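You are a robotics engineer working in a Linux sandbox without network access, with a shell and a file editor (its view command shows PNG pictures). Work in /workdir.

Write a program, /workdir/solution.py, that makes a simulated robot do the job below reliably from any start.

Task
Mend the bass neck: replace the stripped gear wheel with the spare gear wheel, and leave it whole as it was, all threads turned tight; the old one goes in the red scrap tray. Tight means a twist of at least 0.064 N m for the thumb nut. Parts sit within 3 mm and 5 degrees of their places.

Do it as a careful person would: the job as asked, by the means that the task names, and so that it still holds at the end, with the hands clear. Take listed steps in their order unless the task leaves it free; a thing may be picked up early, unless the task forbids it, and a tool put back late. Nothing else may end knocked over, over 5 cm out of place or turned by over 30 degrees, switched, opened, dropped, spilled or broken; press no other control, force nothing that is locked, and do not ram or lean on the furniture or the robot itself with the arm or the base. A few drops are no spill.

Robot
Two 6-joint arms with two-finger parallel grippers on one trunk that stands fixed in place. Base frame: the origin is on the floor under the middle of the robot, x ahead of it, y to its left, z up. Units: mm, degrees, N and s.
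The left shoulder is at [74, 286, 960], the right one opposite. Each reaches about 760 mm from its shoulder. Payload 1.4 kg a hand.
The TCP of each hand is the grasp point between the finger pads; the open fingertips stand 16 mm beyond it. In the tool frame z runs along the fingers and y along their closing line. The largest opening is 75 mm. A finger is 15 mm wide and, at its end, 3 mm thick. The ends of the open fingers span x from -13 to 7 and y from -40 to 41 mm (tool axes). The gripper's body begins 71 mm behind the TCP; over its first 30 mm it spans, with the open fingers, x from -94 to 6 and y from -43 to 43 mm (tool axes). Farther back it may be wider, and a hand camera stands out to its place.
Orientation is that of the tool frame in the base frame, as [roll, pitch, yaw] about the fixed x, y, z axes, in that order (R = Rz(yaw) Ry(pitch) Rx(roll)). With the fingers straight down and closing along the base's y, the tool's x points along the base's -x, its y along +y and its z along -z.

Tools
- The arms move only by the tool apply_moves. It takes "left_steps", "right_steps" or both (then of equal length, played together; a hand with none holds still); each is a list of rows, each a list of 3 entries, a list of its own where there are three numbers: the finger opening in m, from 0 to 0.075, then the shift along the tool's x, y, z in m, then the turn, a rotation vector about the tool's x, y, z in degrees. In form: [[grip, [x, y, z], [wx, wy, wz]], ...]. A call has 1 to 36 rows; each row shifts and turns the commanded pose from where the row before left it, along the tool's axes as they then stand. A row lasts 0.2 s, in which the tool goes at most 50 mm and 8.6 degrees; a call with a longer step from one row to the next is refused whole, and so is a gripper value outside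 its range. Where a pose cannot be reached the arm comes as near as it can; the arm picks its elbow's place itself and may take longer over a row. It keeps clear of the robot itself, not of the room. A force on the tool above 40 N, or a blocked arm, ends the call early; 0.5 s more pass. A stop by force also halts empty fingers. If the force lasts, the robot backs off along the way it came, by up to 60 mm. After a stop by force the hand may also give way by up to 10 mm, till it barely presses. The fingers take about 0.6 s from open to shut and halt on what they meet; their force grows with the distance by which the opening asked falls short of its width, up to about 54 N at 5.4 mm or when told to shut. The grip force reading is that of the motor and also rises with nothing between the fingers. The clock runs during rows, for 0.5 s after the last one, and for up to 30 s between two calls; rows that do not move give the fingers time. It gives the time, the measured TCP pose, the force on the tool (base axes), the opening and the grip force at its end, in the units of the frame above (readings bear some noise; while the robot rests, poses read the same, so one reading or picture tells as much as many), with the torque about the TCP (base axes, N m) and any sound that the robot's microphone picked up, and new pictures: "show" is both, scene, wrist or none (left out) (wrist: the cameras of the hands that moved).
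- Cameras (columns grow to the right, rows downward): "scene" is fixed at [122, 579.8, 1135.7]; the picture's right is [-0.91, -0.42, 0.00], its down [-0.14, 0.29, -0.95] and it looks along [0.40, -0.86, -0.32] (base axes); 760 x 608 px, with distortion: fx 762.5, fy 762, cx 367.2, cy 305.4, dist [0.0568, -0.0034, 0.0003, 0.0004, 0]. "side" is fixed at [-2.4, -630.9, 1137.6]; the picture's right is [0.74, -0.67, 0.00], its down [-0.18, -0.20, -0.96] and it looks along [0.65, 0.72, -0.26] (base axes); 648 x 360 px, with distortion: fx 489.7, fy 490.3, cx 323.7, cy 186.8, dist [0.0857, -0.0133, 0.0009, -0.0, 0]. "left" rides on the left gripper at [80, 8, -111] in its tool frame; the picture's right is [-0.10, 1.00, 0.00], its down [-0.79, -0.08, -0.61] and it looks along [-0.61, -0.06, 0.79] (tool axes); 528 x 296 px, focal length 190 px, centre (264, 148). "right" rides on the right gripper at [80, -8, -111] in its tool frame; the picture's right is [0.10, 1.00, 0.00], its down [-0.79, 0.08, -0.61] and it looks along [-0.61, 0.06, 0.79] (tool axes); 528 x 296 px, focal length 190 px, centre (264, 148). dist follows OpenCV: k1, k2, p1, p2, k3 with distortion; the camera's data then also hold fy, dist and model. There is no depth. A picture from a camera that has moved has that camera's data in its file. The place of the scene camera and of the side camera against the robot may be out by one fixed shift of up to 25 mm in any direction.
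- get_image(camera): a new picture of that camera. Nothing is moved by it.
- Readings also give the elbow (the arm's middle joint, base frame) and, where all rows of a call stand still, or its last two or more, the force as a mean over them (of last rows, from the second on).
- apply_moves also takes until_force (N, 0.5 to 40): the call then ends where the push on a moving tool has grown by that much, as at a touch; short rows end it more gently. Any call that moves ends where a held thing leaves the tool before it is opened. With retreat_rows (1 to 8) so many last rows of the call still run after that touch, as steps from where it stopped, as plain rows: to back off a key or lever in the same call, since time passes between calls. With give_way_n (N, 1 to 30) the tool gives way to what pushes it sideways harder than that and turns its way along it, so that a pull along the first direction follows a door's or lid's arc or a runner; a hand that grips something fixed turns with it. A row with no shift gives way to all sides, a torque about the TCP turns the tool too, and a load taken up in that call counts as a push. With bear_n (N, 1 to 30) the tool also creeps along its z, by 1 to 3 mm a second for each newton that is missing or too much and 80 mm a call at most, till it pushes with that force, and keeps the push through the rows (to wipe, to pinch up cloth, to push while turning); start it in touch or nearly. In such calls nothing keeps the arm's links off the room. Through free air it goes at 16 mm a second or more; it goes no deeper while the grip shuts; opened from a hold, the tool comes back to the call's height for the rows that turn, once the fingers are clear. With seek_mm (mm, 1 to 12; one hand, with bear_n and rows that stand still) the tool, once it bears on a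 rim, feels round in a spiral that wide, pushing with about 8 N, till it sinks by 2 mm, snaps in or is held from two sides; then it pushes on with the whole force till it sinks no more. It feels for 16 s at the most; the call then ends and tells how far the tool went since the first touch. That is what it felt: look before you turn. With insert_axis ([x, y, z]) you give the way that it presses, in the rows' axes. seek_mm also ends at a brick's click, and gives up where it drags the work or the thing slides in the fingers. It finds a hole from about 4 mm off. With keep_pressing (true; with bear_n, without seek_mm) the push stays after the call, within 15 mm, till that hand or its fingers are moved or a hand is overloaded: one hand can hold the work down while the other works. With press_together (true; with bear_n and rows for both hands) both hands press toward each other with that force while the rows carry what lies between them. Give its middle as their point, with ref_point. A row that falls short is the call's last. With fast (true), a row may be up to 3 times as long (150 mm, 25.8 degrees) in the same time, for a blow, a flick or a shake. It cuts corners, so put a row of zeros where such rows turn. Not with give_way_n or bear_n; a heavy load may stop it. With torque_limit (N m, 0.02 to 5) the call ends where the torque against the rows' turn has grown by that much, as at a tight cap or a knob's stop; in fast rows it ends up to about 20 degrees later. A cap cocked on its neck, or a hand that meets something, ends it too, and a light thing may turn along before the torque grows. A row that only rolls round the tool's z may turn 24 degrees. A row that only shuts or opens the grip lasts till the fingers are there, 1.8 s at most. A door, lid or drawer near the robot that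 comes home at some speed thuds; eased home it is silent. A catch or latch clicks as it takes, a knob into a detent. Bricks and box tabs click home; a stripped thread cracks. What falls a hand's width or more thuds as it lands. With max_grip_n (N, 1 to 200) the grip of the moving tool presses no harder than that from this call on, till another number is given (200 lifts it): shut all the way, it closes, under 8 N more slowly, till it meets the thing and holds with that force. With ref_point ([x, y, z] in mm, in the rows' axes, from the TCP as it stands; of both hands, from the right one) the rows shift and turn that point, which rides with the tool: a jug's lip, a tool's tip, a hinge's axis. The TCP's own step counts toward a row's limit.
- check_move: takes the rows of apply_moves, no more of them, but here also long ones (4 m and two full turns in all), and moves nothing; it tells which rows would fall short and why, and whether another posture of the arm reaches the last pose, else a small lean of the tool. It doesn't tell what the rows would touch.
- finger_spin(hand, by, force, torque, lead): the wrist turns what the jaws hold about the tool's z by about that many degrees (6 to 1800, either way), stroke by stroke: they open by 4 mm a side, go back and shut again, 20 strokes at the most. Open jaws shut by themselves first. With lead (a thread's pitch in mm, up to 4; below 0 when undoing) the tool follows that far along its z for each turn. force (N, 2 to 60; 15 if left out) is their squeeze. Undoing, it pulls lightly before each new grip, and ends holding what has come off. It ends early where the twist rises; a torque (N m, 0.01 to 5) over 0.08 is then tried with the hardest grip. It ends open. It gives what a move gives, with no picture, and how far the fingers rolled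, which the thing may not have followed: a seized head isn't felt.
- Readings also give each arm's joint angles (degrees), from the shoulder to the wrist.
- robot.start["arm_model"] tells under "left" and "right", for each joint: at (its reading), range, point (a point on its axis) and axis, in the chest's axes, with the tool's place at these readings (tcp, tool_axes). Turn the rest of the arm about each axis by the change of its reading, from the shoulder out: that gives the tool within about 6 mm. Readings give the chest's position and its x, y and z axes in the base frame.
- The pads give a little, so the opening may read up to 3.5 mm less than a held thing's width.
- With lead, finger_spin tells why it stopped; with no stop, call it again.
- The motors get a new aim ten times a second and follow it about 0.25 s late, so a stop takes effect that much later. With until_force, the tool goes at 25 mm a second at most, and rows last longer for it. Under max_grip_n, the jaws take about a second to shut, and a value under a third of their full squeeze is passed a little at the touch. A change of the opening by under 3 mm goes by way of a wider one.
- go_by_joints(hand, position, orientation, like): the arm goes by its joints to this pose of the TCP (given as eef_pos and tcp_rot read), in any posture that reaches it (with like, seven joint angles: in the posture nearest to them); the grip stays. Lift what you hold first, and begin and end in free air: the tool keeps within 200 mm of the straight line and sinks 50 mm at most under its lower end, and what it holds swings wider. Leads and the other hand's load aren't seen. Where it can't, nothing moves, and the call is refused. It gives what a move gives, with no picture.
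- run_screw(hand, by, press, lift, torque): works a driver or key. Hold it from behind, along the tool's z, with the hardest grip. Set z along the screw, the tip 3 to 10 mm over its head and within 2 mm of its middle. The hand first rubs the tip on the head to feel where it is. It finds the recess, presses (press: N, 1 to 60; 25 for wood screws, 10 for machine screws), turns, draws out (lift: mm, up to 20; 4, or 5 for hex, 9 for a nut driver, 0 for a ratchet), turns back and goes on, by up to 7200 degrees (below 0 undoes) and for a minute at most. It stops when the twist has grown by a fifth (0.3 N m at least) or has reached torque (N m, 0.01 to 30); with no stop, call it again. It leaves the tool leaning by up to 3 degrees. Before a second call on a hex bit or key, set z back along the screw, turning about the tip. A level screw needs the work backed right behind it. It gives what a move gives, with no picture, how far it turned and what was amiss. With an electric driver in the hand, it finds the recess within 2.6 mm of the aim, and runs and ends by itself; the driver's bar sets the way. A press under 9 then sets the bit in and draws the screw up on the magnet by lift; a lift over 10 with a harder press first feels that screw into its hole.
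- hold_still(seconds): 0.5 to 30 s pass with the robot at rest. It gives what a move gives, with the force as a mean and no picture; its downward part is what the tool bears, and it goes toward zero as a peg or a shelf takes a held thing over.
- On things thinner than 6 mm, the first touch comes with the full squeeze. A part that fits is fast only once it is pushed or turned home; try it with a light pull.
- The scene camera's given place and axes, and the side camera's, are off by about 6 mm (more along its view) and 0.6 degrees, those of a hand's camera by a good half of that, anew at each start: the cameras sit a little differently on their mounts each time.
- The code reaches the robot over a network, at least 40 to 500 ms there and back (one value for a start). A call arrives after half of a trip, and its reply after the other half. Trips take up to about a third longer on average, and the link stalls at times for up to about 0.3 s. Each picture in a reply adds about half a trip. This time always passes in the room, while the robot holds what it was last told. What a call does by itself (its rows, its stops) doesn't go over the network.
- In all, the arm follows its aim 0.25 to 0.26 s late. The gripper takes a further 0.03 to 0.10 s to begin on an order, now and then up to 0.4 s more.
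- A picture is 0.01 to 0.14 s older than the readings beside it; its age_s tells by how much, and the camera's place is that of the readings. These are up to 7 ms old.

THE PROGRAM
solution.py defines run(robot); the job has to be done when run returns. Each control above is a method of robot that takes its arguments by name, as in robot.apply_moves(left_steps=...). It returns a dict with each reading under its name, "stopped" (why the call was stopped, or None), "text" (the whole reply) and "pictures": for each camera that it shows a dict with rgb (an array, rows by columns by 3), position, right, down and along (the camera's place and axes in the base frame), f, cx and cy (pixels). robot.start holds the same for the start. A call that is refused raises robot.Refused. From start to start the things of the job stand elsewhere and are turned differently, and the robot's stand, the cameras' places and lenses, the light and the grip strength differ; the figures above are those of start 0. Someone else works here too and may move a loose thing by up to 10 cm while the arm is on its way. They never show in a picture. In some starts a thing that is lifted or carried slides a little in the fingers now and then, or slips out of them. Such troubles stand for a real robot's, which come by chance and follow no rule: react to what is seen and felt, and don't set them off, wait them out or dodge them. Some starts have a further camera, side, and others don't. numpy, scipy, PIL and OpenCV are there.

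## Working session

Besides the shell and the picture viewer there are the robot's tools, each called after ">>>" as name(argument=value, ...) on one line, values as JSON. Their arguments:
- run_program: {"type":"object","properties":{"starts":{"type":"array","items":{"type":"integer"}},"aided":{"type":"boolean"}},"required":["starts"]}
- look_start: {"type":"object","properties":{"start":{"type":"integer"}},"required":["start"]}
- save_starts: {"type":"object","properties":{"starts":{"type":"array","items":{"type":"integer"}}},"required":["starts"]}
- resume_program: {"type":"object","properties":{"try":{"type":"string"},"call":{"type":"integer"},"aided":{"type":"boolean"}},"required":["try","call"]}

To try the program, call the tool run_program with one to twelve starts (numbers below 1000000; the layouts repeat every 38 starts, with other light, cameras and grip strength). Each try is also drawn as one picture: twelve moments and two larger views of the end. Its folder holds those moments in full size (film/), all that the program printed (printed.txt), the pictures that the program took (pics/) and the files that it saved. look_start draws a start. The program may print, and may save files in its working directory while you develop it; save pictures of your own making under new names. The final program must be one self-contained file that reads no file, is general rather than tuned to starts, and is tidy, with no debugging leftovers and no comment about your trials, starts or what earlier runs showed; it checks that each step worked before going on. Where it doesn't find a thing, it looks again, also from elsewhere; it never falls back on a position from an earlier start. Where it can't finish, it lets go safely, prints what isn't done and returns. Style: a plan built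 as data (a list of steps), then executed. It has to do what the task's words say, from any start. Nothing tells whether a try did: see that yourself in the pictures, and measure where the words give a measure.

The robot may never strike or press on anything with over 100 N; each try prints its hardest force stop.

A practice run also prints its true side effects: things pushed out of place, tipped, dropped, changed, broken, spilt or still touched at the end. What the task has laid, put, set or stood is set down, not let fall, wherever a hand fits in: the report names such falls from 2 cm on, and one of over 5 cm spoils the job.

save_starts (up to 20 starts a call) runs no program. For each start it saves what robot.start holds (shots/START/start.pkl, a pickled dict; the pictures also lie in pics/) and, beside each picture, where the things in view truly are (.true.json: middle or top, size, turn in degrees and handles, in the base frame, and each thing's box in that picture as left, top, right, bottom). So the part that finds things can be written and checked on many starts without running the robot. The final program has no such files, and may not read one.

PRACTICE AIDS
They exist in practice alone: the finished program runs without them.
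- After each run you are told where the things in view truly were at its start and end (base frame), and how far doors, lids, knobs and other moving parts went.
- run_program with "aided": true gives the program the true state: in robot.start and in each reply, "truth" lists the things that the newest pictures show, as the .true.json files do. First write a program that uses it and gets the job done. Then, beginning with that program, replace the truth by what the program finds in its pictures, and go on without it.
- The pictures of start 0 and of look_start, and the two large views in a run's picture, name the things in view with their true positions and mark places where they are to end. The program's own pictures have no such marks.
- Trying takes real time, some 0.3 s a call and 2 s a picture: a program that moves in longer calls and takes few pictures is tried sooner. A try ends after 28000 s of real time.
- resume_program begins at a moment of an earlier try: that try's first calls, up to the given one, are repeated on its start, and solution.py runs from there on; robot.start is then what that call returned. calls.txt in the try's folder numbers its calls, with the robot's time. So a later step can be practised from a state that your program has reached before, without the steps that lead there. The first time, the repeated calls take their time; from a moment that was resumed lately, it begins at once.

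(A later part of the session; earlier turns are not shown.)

>>> run_program(starts=[184,185,186,187,188,189,190,191,192,193,194,195], aided=false)

```text
start 184: the program ran to its end; ended at 1047 s after 280 calls; force stops 0; side effects: none; picture: runs/039_start184/film.png
truly, at the start (base frame, mm): brass gear wheel middle [494.0, -150.0, 805.0], turned 135.0 degrees; nylon thrust washer middle [494.0, -150.0, 812.0], turned 135.0 degrees; brass gear wheel middle [532.0, -112.0, 805.0], turned 135.0 degrees; nylon thrust washer middle [532.0, -112.0, 812.0], turned 135.0 degrees; spare gear wheel middle [539.0, 94.0, 744.0], turned -135.0 degrees; nylon thrust washer middle [440.0, -96.0, 812.0], turned 135.0 degrees; brass gear wheel middle [478.0, -58.0, 805.0], turned 135.0 degrees; nylon thrust washer middle [478.0, -58.0, 812.0], turned 135.0 degrees; thumb nut middle [494.0, -150.0, 818.0], turned 135.0 degrees; thumb nut middle [532.0, -112.0, 818.0], turned 135.0 degrees; thumb nut middle [440.0, -96.0, 818.0], turned 135.0 degrees; thumb nut middle [478.0, -58.0, 818.0], turned 135.0 degrees; stripped gear wheel middle [440.0, -96.0, 805.0], turned 135.0 degrees; red scrap tray top [627.0, 44.0, 744.0], turned -20.0 degrees; cream pickup cover middle [251.0, 159.0, 748.0], turned -45.0 degrees; red pole magnet middle [375.0, 109.0, 752.0], turned -45.0 degrees
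truly, at the end (base frame, mm): brass gear wheel middle [493.0, -150.0, 805.0], turned 135.0 degrees; nylon thrust washer middle [493.0, -150.0, 812.0], turned 135.0 degrees; brass gear wheel middle [532.0, -112.0, 805.0], turned 135.0 degrees; nylon thrust washer middle [532.0, -112.0, 812.0], turned 135.0 degrees; spare gear wheel middle [440.0, -96.0, 805.0], turned 31.0 degrees; nylon thrust washer middle [440.0, -96.0, 812.0], turned 135.0 degrees; brass gear wheel middle [478.0, -58.0, 805.0], turned 135.0 degrees; nylon thrust washer middle [478.0, -58.0, 812.0], turned 135.0 degrees; thumb nut middle [493.0, -150.0, 818.0], turned 135.0 degrees; thumb nut middle [532.0, -112.0, 818.0], turned 135.0 degrees; thumb nut middle [440.0, -96.0, 818.0], turned 154.0 degrees; thumb nut middle [478.0, -58.0, 818.0], turned 135.0 degrees; stripped gear wheel middle [635.0, 38.0, 748.0], turned -96.0 degrees; red scrap tray top [627.0, 44.0, 744.0], turned -20.0 degrees; red pickup coil middle [258.0, 343.0, 748.0], turned 45.0 degrees; black pickup cover middle [159.0, 251.0, 748.0], turned -45.0 degrees
done: find the tuner with the stripped gear wheel
done: find the spare gear wheel and the red tray
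done: take off the thumb nut
done: take off the washer
done: take off the stripped gear wheel
done: put on the spare gear wheel
done: put on the washer
done: start the thumb nut
the thumb nut bears a twist of 0.29 N m
done: tighten the thumb nut
done: inspect the tuner
done: lay the stripped gear wheel in the red tray
done: take the hands away

start 185: the program ran to its end; ended at 970 s after 269 calls; force stops 0; side effects: none; picture: runs/039_start185/film.png
truly, at the start (base frame, mm): brass gear wheel middle [458.0, -114.0, 805.0], turned 135.0 degrees; nylon thrust washer middle [458.0, -114.0, 812.0], turned 135.0 degrees; brass gear wheel middle [496.0, -76.0, 805.0], turned 135.0 degrees; nylon thrust washer middle [496.0, -76.0, 812.0], turned 135.0 degrees; spare gear wheel middle [429.0, -220.0, 744.0], turned -138.0 degrees; nylon thrust washer middle [404.0, -61.0, 812.0], turned 135.0 degrees; brass gear wheel middle [443.0, -23.0, 805.0], turned 135.0 degrees; nylon thrust washer middle [443.0, -23.0, 812.0], turned 135.0 degrees; thumb nut middle [458.0, -114.0, 818.0], turned 135.0 degrees; thumb nut middle [496.0, -76.0, 818.0], turned 135.0 degrees; thumb nut middle [404.0, -61.0, 818.0], turned 135.0 degrees; thumb nut middle [443.0, -23.0, 818.0], turned 135.0 degrees; stripped gear wheel middle [404.0, -61.0, 805.0], turned 135.0 degrees; red scrap tray top [610.0, 139.0, 744.0], turned -13.0 degrees; red pole magnet middle [339.0, 144.0, 752.0], turned -45.0 degrees; blue pole magnet middle [371.0, 113.0, 752.0], turned -45.0 degrees
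truly, at the end (base frame, mm): brass gear wheel middle [458.0, -114.0, 805.0], turned 135.0 degrees; nylon thrust washer middle [458.0, -114.0, 812.0], turned 135.0 degrees; brass gear wheel middle [496.0, -76.0, 805.0], turned 135.0 degrees; nylon thrust washer middle [496.0, -77.0, 812.0], turned 135.0 degrees; spare gear wheel middle [404.0, -61.0, 805.0], turned -165.0 degrees; nylon thrust washer middle [404.0, -61.0, 812.0], turned -77.0 degrees; brass gear wheel middle [442.0, -23.0, 805.0], turned 135.0 degrees; nylon thrust washer middle [442.0, -23.0, 812.0], turned 135.0 degrees; thumb nut middle [458.0, -114.0, 818.0], turned 135.0 degrees; thumb nut middle [496.0, -76.0, 818.0], turned 135.0 degrees; thumb nut middle [404.0, -61.0, 818.0], turned 164.0 degrees; thumb nut middle [442.0, -22.0, 818.0], turned 135.0 degrees; stripped gear wheel middle [617.0, 137.0, 748.0], turned -149.0 degrees; red scrap tray top [610.0, 139.0, 744.0], turned -13.0 degrees; cream pickup cover middle [216.0, 194.0, 748.0], turned -45.0 degrees; red pole magnet middle [339.0, 144.0, 752.0], turned -45.0 degrees
done: find the tuner with the stripped gear wheel
done: find the spare gear wheel and the red tray
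done: take off the thumb nut
done: take off the washer
done: take off the stripped gear wheel
done: put on the spare gear wheel
done: put on the washer
done: start the thumb nut
the thumb nut bears a twist of 0.34 N m
done: tighten the thumb nut
done: inspect the tuner
done: lay the stripped gear wheel in the red tray
done: take the hands away

start 186: the program ran to its end; ended at 939 s after 261 calls; force stops 0; side effects: none; picture: runs/039_start186/film.png
truly, at the start (base frame, mm): brass gear wheel middle [458.0, -115.0, 805.0], turned 135.0 degrees; nylon thrust washer middle [458.0, -115.0, 812.0], turned 135.0 degrees; brass gear wheel middle [496.0, -76.0, 805.0], turned 135.0 degrees; nylon thrust washer middle [496.0, -76.0, 812.0], turned 135.0 degrees; spare gear wheel middle [297.0, 2.0, 744.0], turned -23.0 degrees; nylon thrust washer middle [404.0, -61.0, 812.0], turned 135.0 degrees; brass gear wheel middle [443.0, -23.0, 805.0], turned 135.0 degrees; nylon thrust washer middle [443.0, -23.0, 812.0], turned 135.0 degrees; thumb nut middle [458.0, -115.0, 818.0], turned 135.0 degrees; thumb nut middle [496.0, -76.0, 818.0], turned 135.0 degrees; thumb nut middle [404.0, -61.0, 818.0], turned 135.0 degrees; thumb nut middle [443.0, -23.0, 818.0], turned 135.0 degrees; stripped gear wheel middle [404.0, -61.0, 805.0], turned 135.0 degrees; red scrap tray top [597.0, 35.0, 744.0], turned -70.0 degrees; red pole magnet middle [339.0, 144.0, 752.0], turned -45.0 degrees; blue pole magnet middle [371.0, 113.0, 752.0], turned -45.0 degrees
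truly, at the end (base frame, mm): brass gear wheel middle [458.0, -115.0, 805.0], turned 135.0 degrees; nylon thrust washer middle [458.0, -115.0, 812.0], turned 135.0 degrees; brass gear wheel middle [496.0, -77.0, 805.0], turned 135.0 degrees; nylon thrust washer middle [496.0, -77.0, 812.0], turned 135.0 degrees; spare gear wheel middle [404.0, -61.0, 805.0], turned -130.0 degrees; nylon thrust washer middle [404.0, -61.0, 812.0], turned 144.0 degrees; brass gear wheel middle [442.0, -23.0, 805.0], turned 135.0 degrees; nylon thrust washer middle [442.0, -23.0, 812.0], turned 135.0 degrees; thumb nut middle [458.0, -115.0, 818.0], turned 135.0 degrees; thumb nut middle [496.0, -76.0, 818.0], turned 135.0 degrees; thumb nut middle [404.0, -61.0, 818.0], turned 164.0 degrees; thumb nut middle [442.0, -23.0, 818.0], turned 135.0 degrees; stripped gear wheel middle [608.0, 32.0, 748.0], turned -90.0 degrees; red scrap tray top [597.0, 35.0, 744.0], turned -70.0 degrees; cream pickup cover middle [216.0, 194.0, 748.0], turned -45.0 degrees; black pickup cover middle [124.0, 286.0, 748.0], turned -45.0 degrees
done: find the tuner with the stripped gear wheel
done: find the spare gear wheel and the red tray
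done: take off the thumb nut
done: take off the washer
done: take off the stripped gear wheel
done: put on the spare gear wheel
done: put on the washer
done: start the thumb nut
the thumb nut bears a twist of 0.40 N m
done: tighten the thumb nut
done: inspect the tuner
done: lay the stripped gear wheel in the red tray
done: take the hands away

start 187: the program ran to its end; ended at 1009 s after 279 calls; force stops 0; side effects: none; picture: runs/039_start187/film.png
truly, at the start (base frame, mm): brass gear wheel middle [458.0, -114.0, 805.0], turned 135.0 degrees; nylon thrust washer middle [458.0, -114.0, 812.0], turned 135.0 degrees; brass gear wheel middle [496.0, -76.0, 805.0], turned 135.0 degrees; nylon thrust washer middle [496.0, -76.0, 812.0], turned 135.0 degrees; spare gear wheel middle [277.0, 78.0, 744.0], turned 118.0 degrees; nylon thrust washer middle [404.0, -61.0, 812.0], turned 135.0 degrees; brass gear wheel middle [443.0, -23.0, 805.0], turned 135.0 degrees; nylon thrust washer middle [443.0, -23.0, 812.0], turned 135.0 degrees; thumb nut middle [458.0, -114.0, 818.0], turned 135.0 degrees; thumb nut middle [496.0, -76.0, 818.0], turned 135.0 degrees; thumb nut middle [404.0, -61.0, 818.0], turned 135.0 degrees; thumb nut middle [443.0, -23.0, 818.0], turned 135.0 degrees; stripped gear wheel middle [404.0, -61.0, 805.0], turned 135.0 degrees; red scrap tray top [602.0, 110.0, 744.0], turned -9.0 degrees; red pole magnet middle [339.0, 144.0, 752.0], turned -45.0 degrees; blue pole magnet middle [371.0, 113.0, 752.0], turned -45.0 degrees
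truly, at the end (base frame, mm): brass gear wheel middle [457.0, -115.0, 805.0], turned 135.0 degrees; nylon thrust washer middle [457.0, -115.0, 812.0], turned 135.0 degrees; brass gear wheel middle [495.0, -77.0, 805.0], turned 135.0 degrees; nylon thrust washer middle [495.0, -77.0, 812.0], turned 135.0 degrees; spare gear wheel middle [404.0, -62.0, 805.0], turned 37.0 degrees; nylon thrust washer middle [404.0, -62.0, 812.0], turned 134.0 degrees; brass gear wheel middle [442.0, -23.0, 805.0], turned 135.0 degrees; nylon thrust washer middle [442.0, -23.0, 812.0], turned 135.0 degrees; thumb nut middle [457.0, -115.0, 818.0], turned 135.0 degrees; thumb nut middle [496.0, -77.0, 818.0], turned 135.0 degrees; thumb nut middle [404.0, -61.0, 818.0], turned 162.0 degrees; thumb nut middle [442.0, -23.0, 818.0], turned 135.0 degrees; stripped gear wheel middle [613.0, 109.0, 748.0], turned -124.0 degrees; red scrap tray top [602.0, 110.0, 744.0], turned -9.0 degrees; red pickup coil middle [223.0, 378.0, 748.0], turned 45.0 degrees; black pickup cover middle [124.0, 286.0, 748.0], turned -45.0 degrees
done: find the tuner with the stripped gear wheel
done: find the spare gear wheel and the red tray
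done: take off the thumb nut
done: take off the washer
done: take off the stripped gear wheel
done: put on the spare gear wheel
done: put on the washer
done: start the thumb nut
the thumb nut bears a twist of 0.30 N m
done: tighten the thumb nut
done: inspect the tuner
done: lay the stripped gear wheel in the red tray
done: take the hands away

start 188: the program ran to its end; ended at 1007 s after 263 calls; force stops 0; side effects: none; picture: runs/039_start188/film.png
truly, at the start (base frame, mm): brass gear wheel middle [458.0, -115.0, 805.0], turned 135.0 degrees; nylon thrust washer middle [458.0, -115.0, 812.0], turned 135.0 degrees; brass gear wheel middle [496.0, -76.0, 805.0], turned 135.0 degrees; nylon thrust washer middle [496.0, -76.0, 812.0], turned 135.0 degrees; spare gear wheel middle [280.0, -23.0, 744.0], turned -146.0 degrees; nylon thrust washer middle [404.0, -61.0, 812.0], turned 135.0 degrees; brass gear wheel middle [443.0, -23.0, 805.0], turned 135.0 degrees; nylon thrust washer middle [443.0, -23.0, 812.0], turned 135.0 degrees; thumb nut middle [458.0, -115.0, 818.0], turned 135.0 degrees; thumb nut middle [496.0, -76.0, 818.0], turned 135.0 degrees; thumb nut middle [404.0, -61.0, 818.0], turned 135.0 degrees; thumb nut middle [443.0, -23.0, 818.0], turned 135.0 degrees; stripped gear wheel middle [404.0, -61.0, 805.0], turned 135.0 degrees; red scrap tray top [577.0, 57.0, 744.0], turned -67.0 degrees; red pole magnet middle [339.0, 144.0, 752.0], turned -45.0 degrees; blue pole magnet middle [371.0, 113.0, 752.0], turned -45.0 degrees
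truly, at the end (base frame, mm): brass gear wheel middle [458.0, -115.0, 805.0], turned 135.0 degrees; nylon thrust washer middle [458.0, -115.0, 812.0], turned 135.0 degrees; brass gear wheel middle [496.0, -77.0, 805.0], turned 135.0 degrees; nylon thrust washer middle [496.0, -77.0, 812.0], turned 135.0 degrees; spare gear wheel middle [404.0, -61.0, 805.0], turned 121.0 degrees; nylon thrust washer middle [404.0, -61.0, 812.0], turned -41.0 degrees; brass gear wheel middle [442.0, -23.0, 805.0], turned 135.0 degrees; nylon thrust washer middle [442.0, -23.0, 812.0], turned 135.0 degrees; thumb nut middle [458.0, -115.0, 818.0], turned 135.0 degrees; thumb nut middle [496.0, -77.0, 818.0], turned 135.0 degrees; thumb nut middle [404.0, -61.0, 818.0], turned 162.0 degrees; thumb nut middle [442.0, -23.0, 818.0], turned 135.0 degrees; stripped gear wheel middle [582.0, 56.0, 748.0], turned -71.0 degrees; red scrap tray top [577.0, 57.0, 744.0], turned -67.0 degrees; cream pickup cover middle [216.0, 194.0, 748.0], turned -45.0 degrees; red pickup coil middle [223.0, 378.0, 748.0], turned 45.0 degrees
done: find the tuner with the stripped gear wheel
done: find the spare gear wheel and the red tray
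done: take off the thumb nut
done: take off the washer
done: take off the stripped gear wheel
done: put on the spare gear wheel
done: put on the washer
done: start the thumb nut
the thumb nut bears a twist of 0.32 N m
done: tighten the thumb nut
done: inspect the tuner
done: lay the stripped gear wheel in the red tray
done: take the hands away

start 189: the program ran to its end; ended at 1034 s after 280 calls; force stops 0; side effects: none; picture: runs/039_start189/film.png
truly, at the start (base frame, mm): brass gear wheel middle [458.0, -114.0, 805.0], turned 135.0 degrees; nylon thrust washer middle [458.0, -114.0, 812.0], turned 135.0 degrees; brass gear wheel middle [496.0, -76.0, 805.0], turned 135.0 degrees; nylon thrust washer middle [496.0, -76.0, 812.0], turned 135.0 degrees; spare gear wheel middle [344.0, 46.0, 744.0], turned -153.0 degrees; nylon thrust washer middle [404.0, -61.0, 812.0], turned 135.0 degrees; brass gear wheel middle [443.0, -23.0, 805.0], turned 135.0 degrees; nylon thrust washer middle [443.0, -23.0, 812.0], turned 135.0 degrees; thumb nut middle [458.0, -114.0, 818.0], turned 135.0 degrees; thumb nut middle [496.0, -76.0, 818.0], turned 135.0 degrees; thumb nut middle [404.0, -61.0, 818.0], turned 135.0 degrees; thumb nut middle [443.0, -23.0, 818.0], turned 135.0 degrees; stripped gear wheel middle [404.0, -61.0, 805.0], turned 135.0 degrees; red scrap tray top [569.0, 81.0, 744.0], turned -7.0 degrees; red pole magnet middle [339.0, 144.0, 752.0], turned -45.0 degrees; blue pole magnet middle [371.0, 113.0, 752.0], turned -45.0 degrees
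truly, at the end (base frame, mm): brass gear wheel middle [458.0, -115.0, 805.0], turned 135.0 degrees; nylon thrust washer middle [458.0, -115.0, 812.0], turned 135.0 degrees; brass gear wheel middle [496.0, -77.0, 805.0], turned 135.0 degrees; nylon thrust washer middle [496.0, -77.0, 812.0], turned 135.0 degrees; spare gear wheel middle [404.0, -61.0, 805.0], turned 115.0 degrees; nylon thrust washer middle [404.0, -61.0, 812.0], turned -173.0 degrees; brass gear wheel middle [442.0, -23.0, 805.0], turned 135.0 degrees; nylon thrust washer middle [442.0, -23.0, 812.0], turned 135.0 degrees; thumb nut middle [458.0, -115.0, 818.0], turned 135.0 degrees; thumb nut middle [496.0, -77.0, 818.0], turned 135.0 degrees; thumb nut middle [404.0, -61.0, 818.0], turned 161.0 degrees; thumb nut middle [442.0, -23.0, 818.0], turned 135.0 degrees; stripped gear wheel middle [579.0, 80.0, 748.0], turned -67.0 degrees; red scrap tray top [569.0, 81.0, 744.0], turned -7.0 degrees; red pickup coil middle [223.0, 378.0, 748.0], turned 45.0 degrees; cream pickup cover middle [216.0, 194.0, 748.0], turned -45.0 degrees
done: find the tuner with the stripped gear wheel
done: find the spare gear wheel and the red tray
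done: take off the thumb nut
done: take off the washer
done: take off the stripped gear wheel
done: put on the spare gear wheel
done: put on the washer
done: start the thumb nut
the thumb nut bears a twist of 0.23 N m
done: tighten the thumb nut
done: inspect the tuner
done: lay the stripped gear wheel in the red tray
done: take the hands away

start 190: the program ran to its end; ended at 982 s after 272 calls; force stops 0; side effects: none; picture: runs/039_start190/film.png
truly, at the start (base frame, mm): brass gear wheel middle [458.0, -115.0, 805.0], turned 135.0 degrees; nylon thrust washer middle [458.0, -115.0, 812.0], turned 135.0 degrees; brass gear wheel middle [496.0, -76.0, 805.0], turned 135.0 degrees; nylon thrust washer middle [496.0, -76.0, 812.0], turned 135.0 degrees; spare gear wheel middle [309.0, 65.0, 744.0], turned -153.0 degrees; nylon thrust washer middle [404.0, -61.0, 812.0], turned 135.0 degrees; brass gear wheel middle [443.0, -23.0, 805.0], turned 135.0 degrees; nylon thrust washer middle [443.0, -23.0, 812.0], turned 135.0 degrees; thumb nut middle [458.0, -115.0, 818.0], turned 135.0 degrees; thumb nut middle [496.0, -76.0, 818.0], turned 135.0 degrees; thumb nut middle [404.0, -61.0, 818.0], turned 135.0 degrees; thumb nut middle [443.0, -23.0, 818.0], turned 135.0 degrees; stripped gear wheel middle [404.0, -61.0, 805.0], turned 135.0 degrees; red scrap tray top [530.0, 123.0, 744.0], turned -56.0 degrees; red pole magnet middle [339.0, 144.0, 752.0], turned -45.0 degrees; blue pole magnet middle [371.0, 113.0, 752.0], turned -45.0 degrees
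truly, at the end (base frame, mm): brass gear wheel middle [458.0, -114.0, 805.0], turned 135.0 degrees; nylon thrust washer middle [458.0, -114.0, 812.0], turned 135.0 degrees; brass gear wheel middle [496.0, -76.0, 805.0], turned 135.0 degrees; nylon thrust washer middle [496.0, -76.0, 812.0], turned 135.0 degrees; spare gear wheel middle [404.0, -60.0, 805.0], turned 107.0 degrees; nylon thrust washer middle [404.0, -60.0, 812.0], turned 135.0 degrees; brass gear wheel middle [443.0, -22.0, 805.0], turned 135.0 degrees; nylon thrust washer middle [442.0, -23.0, 812.0], turned 135.0 degrees; thumb nut middle [458.0, -114.0, 818.0], turned 135.0 degrees; thumb nut middle [496.0, -76.0, 818.0], turned 135.0 degrees; thumb nut middle [404.0, -60.0, 818.0], turned 157.0 degrees; thumb nut middle [443.0, -22.0, 818.0], turned 135.0 degrees; stripped gear wheel middle [538.0, 118.0, 748.0], turned -92.0 degrees; red scrap tray top [530.0, 123.0, 744.0], turned -56.0 degrees; cream pickup cover middle [216.0, 194.0, 748.0], turned -45.0 degrees; black pickup cover middle [124.0, 286.0, 748.0], turned -45.0 degrees
done: find the tuner with the stripped gear wheel
done: find the spare gear wheel and the red tray
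done: take off the thumb nut
done: take off the washer
done: take off the stripped gear wheel
done: put on the spare gear wheel
done: put on the washer
done: start the thumb nut
the thumb nut bears a twist of 0.54 N m
done: tighten the thumb nut
done: inspect the tuner
done: lay the stripped gear wheel in the red tray
done: take the hands away

start 191: the program ran to its end; ended at 960 s after 261 calls; force stops 0; side effects: none; picture: runs/039_start191/film.png
truly, at the start (base frame, mm): brass gear wheel middle [458.0, -115.0, 805.0], turned 135.0 degrees; nylon thrust washer middle [458.0, -115.0, 812.0], turned 135.0 degrees; brass gear wheel middle [496.0, -76.0, 805.0], turned 135.0 degrees; nylon thrust washer middle [496.0, -76.0, 812.0], turned 135.0 degrees; spare gear wheel middle [360.0, 51.0, 744.0], turned 142.0 degrees; nylon thrust washer middle [404.0, -61.0, 812.0], turned 135.0 degrees; brass gear wheel middle [443.0, -23.0, 805.0], turned 135.0 degrees; nylon thrust washer middle [443.0, -23.0, 812.0], turned 135.0 degrees; thumb nut middle [458.0, -115.0, 818.0], turned 135.0 degrees; thumb nut middle [496.0, -76.0, 818.0], turned 135.0 degrees; thumb nut middle [404.0, -61.0, 818.0], turned 135.0 degrees; thumb nut middle [443.0, -23.0, 818.0], turned 135.0 degrees; stripped gear wheel middle [404.0, -61.0, 805.0], turned 135.0 degrees; red scrap tray top [539.0, 63.0, 744.0], turned -46.0 degrees; red pole magnet middle [339.0, 144.0, 752.0], turned -45.0 degrees; cream pickup cover middle [216.0, 194.0, 748.0], turned -45.0 degrees
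truly, at the end (base frame, mm): brass gear wheel middle [458.0, -114.0, 805.0], turned 135.0 degrees; nylon thrust washer middle [458.0, -114.0, 812.0], turned 135.0 degrees; brass gear wheel middle [496.0, -76.0, 805.0], turned 135.0 degrees; nylon thrust washer middle [496.0, -76.0, 812.0], turned 135.0 degrees; spare gear wheel middle [404.0, -61.0, 805.0], turned 64.0 degrees; nylon thrust washer middle [405.0, -61.0, 812.0], turned 134.0 degrees; brass gear wheel middle [442.0, -23.0, 805.0], turned 135.0 degrees; nylon thrust washer middle [442.0, -23.0, 812.0], turned 135.0 degrees; thumb nut middle [458.0, -114.0, 818.0], turned 135.0 degrees; thumb nut middle [496.0, -76.0, 818.0], turned 135.0 degrees; thumb nut middle [404.0, -61.0, 818.0], turned 158.0 degrees; thumb nut middle [443.0, -22.0, 818.0], turned 135.0 degrees; stripped gear wheel middle [545.0, 62.0, 748.0], turned -82.0 degrees; red scrap tray top [539.0, 63.0, 744.0], turned -46.0 degrees; red pickup coil middle [223.0, 378.0, 748.0], turned 45.0 degrees; cream pickup cover middle [216.0, 194.0, 748.0], turned -45.0 degrees
done: find the tuner with the stripped gear wheel
done: find the spare gear wheel and the red tray
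done: take off the thumb nut
done: take off the washer
done: take off the stripped gear wheel
done: put on the spare gear wheel
done: put on the washer
done: start the thumb nut
the thumb nut bears a twist of 0.29 N m
done: tighten the thumb nut
done: inspect the tuner
done: lay the stripped gear wheel in the red tray
done: take the hands away

start 192: the program ran to its end; ended at 950 s after 262 calls; force stops 0; side effects: none; picture: runs/039_start192/film.png
truly, at the start (base frame, mm): brass gear wheel middle [458.0, -114.0, 805.0], turned 135.0 degrees; nylon thrust washer middle [458.0, -114.0, 812.0], turned 135.0 degrees; brass gear wheel middle [496.0, -76.0, 805.0], turned 135.0 degrees; nylon thrust washer middle [496.0, -76.0, 812.0], turned 135.0 degrees; spare gear wheel middle [293.0, 79.0, 744.0], turned 23.0 degrees; nylon thrust washer middle [404.0, -61.0, 812.0], turned 135.0 degrees; brass gear wheel middle [443.0, -23.0, 805.0], turned 135.0 degrees; nylon thrust washer middle [443.0, -23.0, 812.0], turned 135.0 degrees; thumb nut middle [458.0, -114.0, 818.0], turned 135.0 degrees; thumb nut middle [496.0, -76.0, 818.0], turned 135.0 degrees; thumb nut middle [404.0, -61.0, 818.0], turned 135.0 degrees; thumb nut middle [443.0, -23.0, 818.0], turned 135.0 degrees; stripped gear wheel middle [404.0, -61.0, 805.0], turned 135.0 degrees; red scrap tray top [636.0, 94.0, 744.0], turned -24.0 degrees; red pole magnet middle [339.0, 144.0, 752.0], turned -45.0 degrees; blue pole magnet middle [371.0, 113.0, 752.0], turned -45.0 degrees
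truly, at the end (base frame, mm): brass gear wheel middle [458.0, -115.0, 805.0], turned 135.0 degrees; nylon thrust washer middle [458.0, -115.0, 812.0], turned 135.0 degrees; brass gear wheel middle [496.0, -77.0, 805.0], turned 135.0 degrees; nylon thrust washer middle [496.0, -77.0, 812.0], turned 135.0 degrees; spare gear wheel middle [404.0, -61.0, 805.0], turned -67.0 degrees; nylon thrust washer middle [404.0, -61.0, 812.0], turned 134.0 degrees; brass gear wheel middle [442.0, -23.0, 805.0], turned 135.0 degrees; nylon thrust washer middle [442.0, -23.0, 812.0], turned 135.0 degrees; thumb nut middle [458.0, -115.0, 818.0], turned 135.0 degrees; thumb nut middle [496.0, -77.0, 818.0], turned 135.0 degrees; thumb nut middle [404.0, -61.0, 818.0], turned 162.0 degrees; thumb nut middle [442.0, -23.0, 818.0], turned 135.0 degrees; stripped gear wheel middle [641.0, 90.0, 748.0], turned -90.0 degrees; red scrap tray top [636.0, 94.0, 744.0], turned -24.0 degrees; cream pickup cover middle [216.0, 194.0, 748.0], turned -45.0 degrees; blue pole magnet middle [369.0, 174.0, 752.0], turned -45.0 degrees
done: find the tuner with the stripped gear wheel
done: find the spare gear wheel and the red tray
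done: take off the thumb nut
done: take off the washer
done: take off the stripped gear wheel
done: put on the spare gear wheel
done: put on the washer
done: start the thumb nut
the thumb nut bears a twist of 0.26 N m
done: tighten the thumb nut
done: inspect the tuner
done: lay the stripped gear wheel in the red tray
done: take the hands away

start 193: the program ran to its end; ended at 1038 s after 274 calls; force stops 0; side effects: none; picture: runs/039_start193/film.png
truly, at the start (base frame, mm): brass gear wheel middle [458.0, -115.0, 805.0], turned 135.0 degrees; nylon thrust washer middle [458.0, -115.0, 812.0], turned 135.0 degrees; brass gear wheel middle [496.0, -76.0, 805.0], turned 135.0 degrees; nylon thrust washer middle [496.0, -76.0, 812.0], turned 135.0 degrees; spare gear wheel middle [240.0, 22.0, 744.0], turned 9.0 degrees; nylon thrust washer middle [404.0, -61.0, 812.0], turned 135.0 degrees; brass gear wheel middle [443.0, -23.0, 805.0], turned 135.0 degrees; nylon thrust washer middle [443.0, -23.0, 812.0], turned 135.0 degrees; thumb nut middle [458.0, -115.0, 818.0], turned 135.0 degrees; thumb nut middle [496.0, -76.0, 818.0], turned 135.0 degrees; thumb nut middle [404.0, -61.0, 818.0], turned 135.0 degrees; thumb nut middle [443.0, -23.0, 818.0], turned 135.0 degrees; stripped gear wheel middle [404.0, -61.0, 805.0], turned 135.0 degrees; red scrap tray top [620.0, 135.0, 744.0], turned -76.0 degrees; red pole magnet middle [339.0, 144.0, 752.0], turned -45.0 degrees; blue pole magnet middle [371.0, 113.0, 752.0], turned -45.0 degrees
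truly, at the end (base frame, mm): brass gear wheel middle [457.0, -116.0, 805.0], turned 135.0 degrees; nylon thrust washer middle [457.0, -116.0, 812.0], turned 135.0 degrees; brass gear wheel middle [495.0, -78.0, 805.0], turned 135.0 degrees; nylon thrust washer middle [495.0, -78.0, 812.0], turned 135.0 degrees; spare gear wheel middle [403.0, -63.0, 805.0], turned -99.0 degrees; nylon thrust washer middle [403.0, -62.0, 812.0], turned -97.0 degrees; brass gear wheel middle [441.0, -24.0, 805.0], turned 135.0 degrees; nylon thrust washer middle [441.0, -24.0, 812.0], turned 135.0 degrees; thumb nut middle [457.0, -116.0, 818.0], turned 135.0 degrees; thumb nut middle [495.0, -78.0, 818.0], turned 135.0 degrees; thumb nut middle [403.0, -62.0, 818.0], turned 157.0 degrees; thumb nut middle [441.0, -24.0, 818.0], turned 135.0 degrees; stripped gear wheel middle [627.0, 136.0, 748.0], turned -61.0 degrees; red scrap tray top [620.0, 135.0, 744.0], turned -76.0 degrees; red pickup coil middle [223.0, 378.0, 748.0], turned 45.0 degrees; cream pickup cover middle [216.0, 194.0, 748.0], turned -45.0 degrees
done: find the tuner with the stripped gear wheel
done: find the spare gear wheel and the red tray
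done: take off the thumb nut
done: take off the washer
done: take off the stripped gear wheel
done: put on the spare gear wheel
done: put on the washer
done: start the thumb nut
the thumb nut bears a twist of 0.32 N m
done: tighten the thumb nut
done: inspect the tuner
done: lay the stripped gear wheel in the red tray
done: take the hands away

start 194: the program ran to its end; ended at 1019 s after 263 calls; force stops 0; side effects: none; picture: runs/039_start194/film.png
truly, at the start (base frame, mm): brass gear wheel middle [458.0, -114.0, 805.0], turned 135.0 degrees; nylon thrust washer middle [458.0, -114.0, 812.0], turned 135.0 degrees; brass gear wheel middle [496.0, -76.0, 805.0], turned 135.0 degrees; nylon thrust washer middle [496.0, -76.0, 812.0], turned 135.0 degrees; spare gear wheel middle [284.0, 18.0, 744.0], turned 176.0 degrees; nylon thrust washer middle [404.0, -61.0, 812.0], turned 135.0 degrees; brass gear wheel middle [443.0, -23.0, 805.0], turned 135.0 degrees; nylon thrust washer middle [443.0, -23.0, 812.0], turned 135.0 degrees; thumb nut middle [458.0, -114.0, 818.0], turned 135.0 degrees; thumb nut middle [496.0, -76.0, 818.0], turned 135.0 degrees; thumb nut middle [404.0, -61.0, 818.0], turned 135.0 degrees; thumb nut middle [443.0, -23.0, 818.0], turned 135.0 degrees; stripped gear wheel middle [404.0, -61.0, 805.0], turned 135.0 degrees; red scrap tray top [549.0, 122.0, 744.0], turned -15.0 degrees; red pole magnet middle [339.0, 144.0, 752.0], turned -45.0 degrees; blue pole magnet middle [371.0, 113.0, 752.0], turned -45.0 degrees
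truly, at the end (base frame, mm): brass gear wheel middle [458.0, -115.0, 805.0], turned 135.0 degrees; nylon thrust washer middle [458.0, -115.0, 812.0], turned 135.0 degrees; brass gear wheel middle [496.0, -77.0, 805.0], turned 135.0 degrees; nylon thrust washer middle [496.0, -77.0, 812.0], turned 135.0 degrees; spare gear wheel middle [404.0, -61.0, 805.0], turned 81.0 degrees; nylon thrust washer middle [405.0, -61.0, 812.0], turned 168.0 degrees; brass gear wheel middle [442.0, -23.0, 805.0], turned 135.0 degrees; nylon thrust washer middle [442.0, -23.0, 812.0], turned 135.0 degrees; thumb nut middle [458.0, -115.0, 818.0], turned 135.0 degrees; thumb nut middle [496.0, -76.0, 818.0], turned 135.0 degrees; thumb nut middle [404.0, -61.0, 818.0], turned 160.0 degrees; thumb nut middle [442.0, -23.0, 818.0], turned 135.0 degrees; stripped gear wheel middle [559.0, 120.0, 748.0], turned -64.0 degrees; red scrap tray top [549.0, 122.0, 744.0], turned -15.0 degrees; red pickup coil middle [223.0, 378.0, 748.0], turned 45.0 degrees; cream pickup cover middle [216.0, 194.0, 748.0], turned -45.0 degrees
done: find the tuner with the stripped gear wheel
done: find the spare gear wheel and the red tray
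done: take off the thumb nut
done: take off the washer
done: take off the stripped gear wheel
done: put on the spare gear wheel
done: put on the washer
done: start the thumb nut
the thumb nut bears a twist of 0.38 N m
done: tighten the thumb nut
done: inspect the tuner
done: lay the stripped gear wheel in the red tray
done: take the hands away

start 195: the program ran to its end; ended at 1079 s after 274 calls; force stops 0; side effects: none; picture: runs/039_start195/film.png
truly, at the start (base frame, mm): brass gear wheel middle [494.0, -150.0, 805.0], turned 135.0 degrees; nylon thrust washer middle [494.0, -150.0, 812.0], turned 135.0 degrees; brass gear wheel middle [532.0, -112.0, 805.0], turned 135.0 degrees; nylon thrust washer middle [532.0, -112.0, 812.0], turned 135.0 degrees; spare gear wheel middle [311.0, -3.0, 744.0], turned -9.0 degrees; nylon thrust washer middle [440.0, -96.0, 812.0], turned 135.0 degrees; brass gear wheel middle [478.0, -58.0, 805.0], turned 135.0 degrees; nylon thrust washer middle [478.0, -58.0, 812.0], turned 135.0 degrees; thumb nut middle [494.0, -150.0, 818.0], turned 135.0 degrees; thumb nut middle [532.0, -112.0, 818.0], turned 135.0 degrees; thumb nut middle [440.0, -96.0, 818.0], turned 135.0 degrees; thumb nut middle [478.0, -58.0, 818.0], turned 135.0 degrees; stripped gear wheel middle [440.0, -96.0, 805.0], turned 135.0 degrees; red scrap tray top [682.0, 24.0, 744.0], turned -64.0 degrees; cream pickup cover middle [251.0, 159.0, 748.0], turned -45.0 degrees; red pole magnet middle [375.0, 109.0, 752.0], turned -45.0 degrees
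truly, at the end (base frame, mm): brass gear wheel middle [493.0, -150.0, 805.0], turned 135.0 degrees; nylon thrust washer middle [494.0, -150.0, 812.0], turned 135.0 degrees; brass gear wheel middle [532.0, -112.0, 805.0], turned 135.0 degrees; nylon thrust washer middle [532.0, -112.0, 812.0], turned 134.0 degrees; spare gear wheel middle [439.0, -96.0, 805.0], turned -120.0 degrees; nylon thrust washer middle [440.0, -96.0, 812.0], turned -79.0 degrees; brass gear wheel middle [478.0, -58.0, 805.0], turned 135.0 degrees; nylon thrust washer middle [478.0, -58.0, 812.0], turned 135.0 degrees; thumb nut middle [493.0, -150.0, 818.0], turned 135.0 degrees; thumb nut middle [531.0, -112.0, 818.0], turned 135.0 degrees; thumb nut middle [439.0, -96.0, 818.0], turned 154.0 degrees; thumb nut middle [478.0, -58.0, 818.0], turned 135.0 degrees; stripped gear wheel middle [689.0, 24.0, 748.0], turned -157.0 degrees; red scrap tray top [682.0, 24.0, 744.0], turned -64.0 degrees; red pickup coil middle [258.0, 343.0, 748.0], turned 45.0 degrees; blue pickup coil middle [217.0, 384.0, 748.0], turned 45.0 degrees
done: find the tuner with the stripped gear wheel
done: find the spare gear wheel and the red tray
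done: take off the thumb nut
done: take off the washer
done: take off the stripped gear wheel
done: put on the spare gear wheel
done: put on the washer
done: start the thumb nut
the thumb nut bears a twist of 0.28 N m
done: tighten the thumb nut
done: inspect the tuner
done: lay the stripped gear wheel in the red tray
done: take the hands away
```

View /workdir/runs/039_start192/film.png

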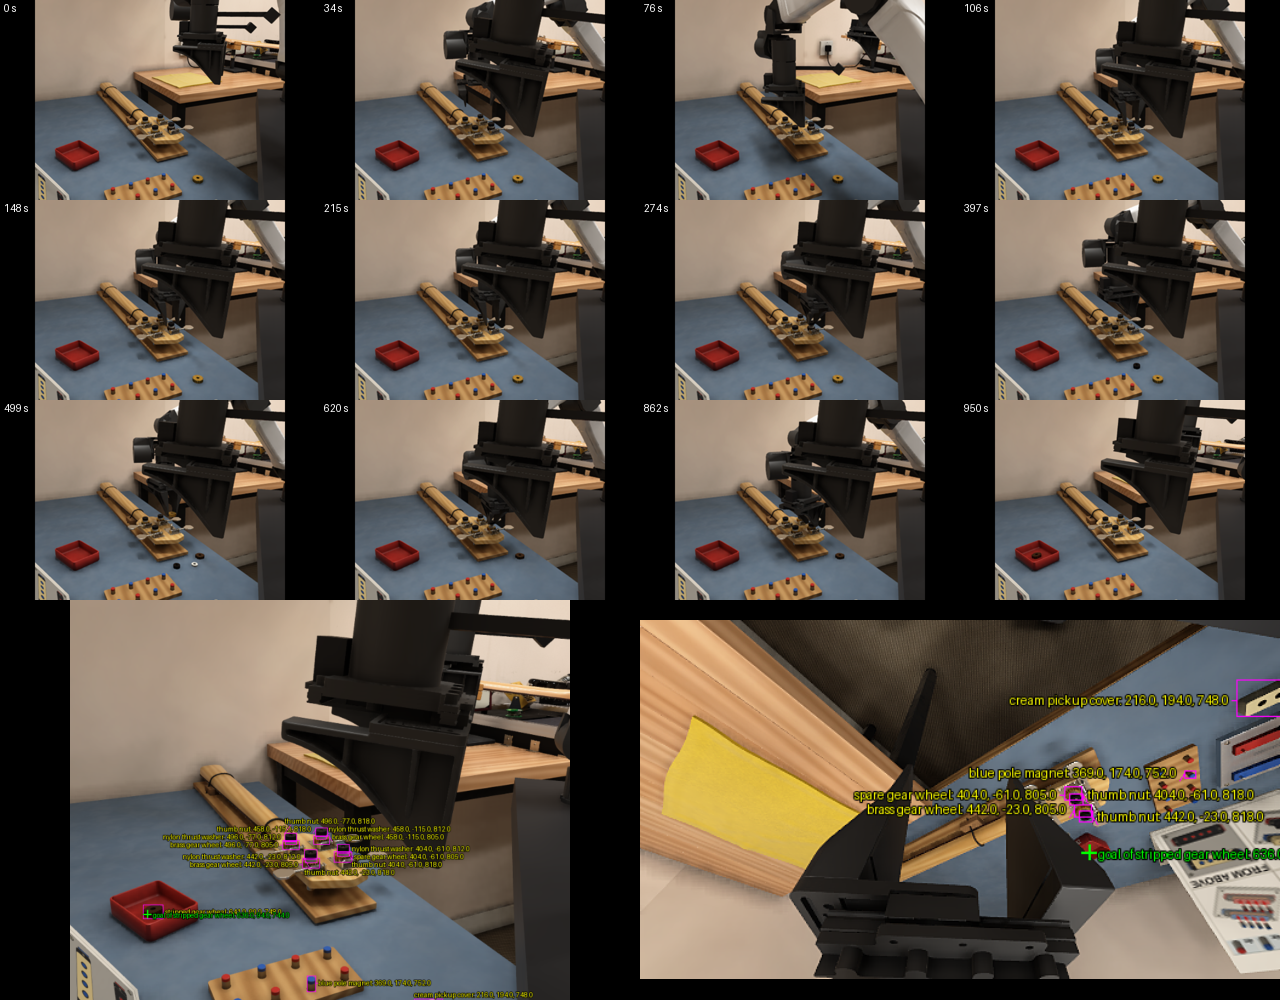

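```bash
cd /workdir && ls runs/039_start192 runs/039_start192/film && ls runs/039_start192/pics | head -20 && ls runs/039_start192/pics | wc -l && cat t36.py && cat t31.py && diff solution.py cand_v6.py && echo same
```

```text
runs/039_start192:
calls.txt
film
film.png
pics
printed.txt
solution.py

runs/039_start192/film:
00_0s.png
01_34s.png
02_76s.png
03_106s.png
04_148s.png
05_215s.png
06_274s.png
07_397s.png
08_499s.png
09_620s.png
10_862s.png
11_950s.png
000_left.json
000_left.png
000_right.json
000_right.png
000_scene.json
000_scene.png
000_side.json
000_side.png
002_right.json
002_right.png
004_right.json
004_right.png
008_right.json
008_right.png
011_right.json
011_right.png
012_right.json
012_right.png
014_right.json
014_right.png
190
import sys,cv2,numpy as np
run=sys.argv[1]; x0,y0,x1,y1,s=map(int,sys.argv[2].split(',')); ims=[]
for n in sys.argv[3:]:
    import glob
    p=cv2.imread(glob.glob(f'runs/{run}/pics/{int(n):03d}_*.png')[0])
    im=cv2.resize(p[y0:y1,x0:x1],None,fx=s,fy=s,interpolation=cv2.INTER_CUBIC)
    cv2.putText(im,str(n),(5,20),0,0.7,(0,255,255),2); ims.append(im)
cols=max(1,1600//ims[0].shape[1])
while len(ims)%cols and len(ims)>cols: ims.append(ims[0]*0)
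cv2.imwrite('tmp/m.png',np.vstack([np.hstack(ims[i:i+cols]) for i in range(0,len(ims),cols)]))
# loose parts that changed place on the mat without being held
from dev import *
import sys
for run in sys.argv[1:]:
    L=readlog(run); T={}; held=set(); last={}
    for l in open(f'runs/{run}/trace.txt'):
        if l[0]=='#':
            w=l.split(); T[int(w[0][1:])]=w[2]+' '+'>'.join(w[3].split('>')[1:5])+' '+w[1]
    since={}
    for n,e in enumerate(L):
        if 'close' in T.get(n,'') and 'close_v' not in T[n] or e[1].get('max_grip_n'): since={k:True for k in since}
        if not e[2].get('pictures'): continue
        for t in e[2].get('truth',[]):
            c=np.array(t.get('centre',t.get('top'))); nm=t['name']
            if c[2]>760 or nm not in('thumb nut','nylon thrust washer','spare gear wheel','stripped gear wheel','red scrap tray'): continue
            if nm in last and np.linalg.norm(last[nm][0]-c)>25 and np.linalg.norm(last[nm][0]-c)<125 and (n-last[nm][1]<4 or not since[nm] or 'spare' in nm): print(run,'#%d-%d'%(last[nm][1],n),T.get(n,''),nm,last[nm][0][:2].astype(int),c[:2].astype(int),'d%.0f'%np.linalg.norm(last[nm][0]-c))
            last[nm]=(c,n); since[nm]=False
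same
```

```bash
cd /workdir && python3 -c "
import cv2,numpy as np
a=cv2.imread('runs/039_start192/film/00_0s.png');b=cv2.imread('runs/039_start192/film/11_950s.png')
print(a.shape)
h,w=a.shape[:2]
box=(slice(int(h*0.5),h),slice(0,int(w*0.8)))
m=np.vstack([cv2.resize(x[box],None,fx=1.8,fy=1.8,interpolation=cv2.INTER_CUBIC) for x in (a,b)])
cv2.imwrite('tmp/m192.png',m)
"; for s in 184 185 186 187 188 189 190 191 192 193 194 195; do echo $s $(grep -c 'trying to' runs/039_start$s/printed.txt) $(grep -ciE 'thud|crack|left the|slip' runs/039_start$s/calls.txt); done; head -5 runs/039_start192/calls.txt; cmp solution.py runs/039_start192/solution.py && echo identical
```

```text
(400, 640, 3)
184 0 0
185 0 0
186 0 0
187 0 0
188 0 0
189 0 0
190 0 0
191 0 0
192 0 0
193 0 0
194 0 0
195 0 0
1 3.9 s apply_moves
2 8.9 s apply_moves
3 15.6 s apply_moves
4 24.5 s apply_moves
5 25.3 s apply_moves
identical
```

View /workdir/tmp/m192.png

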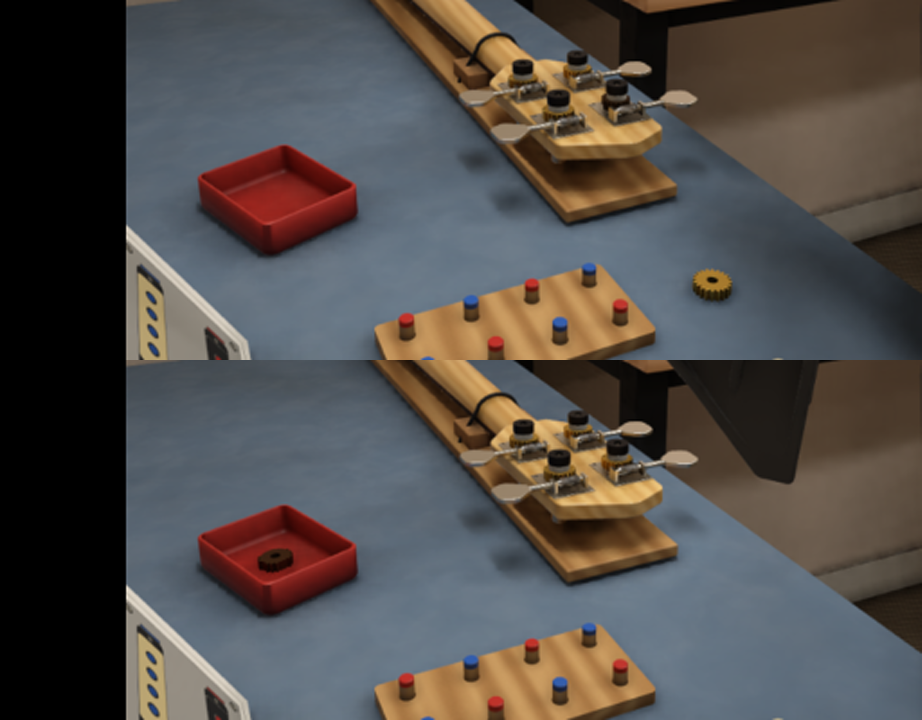

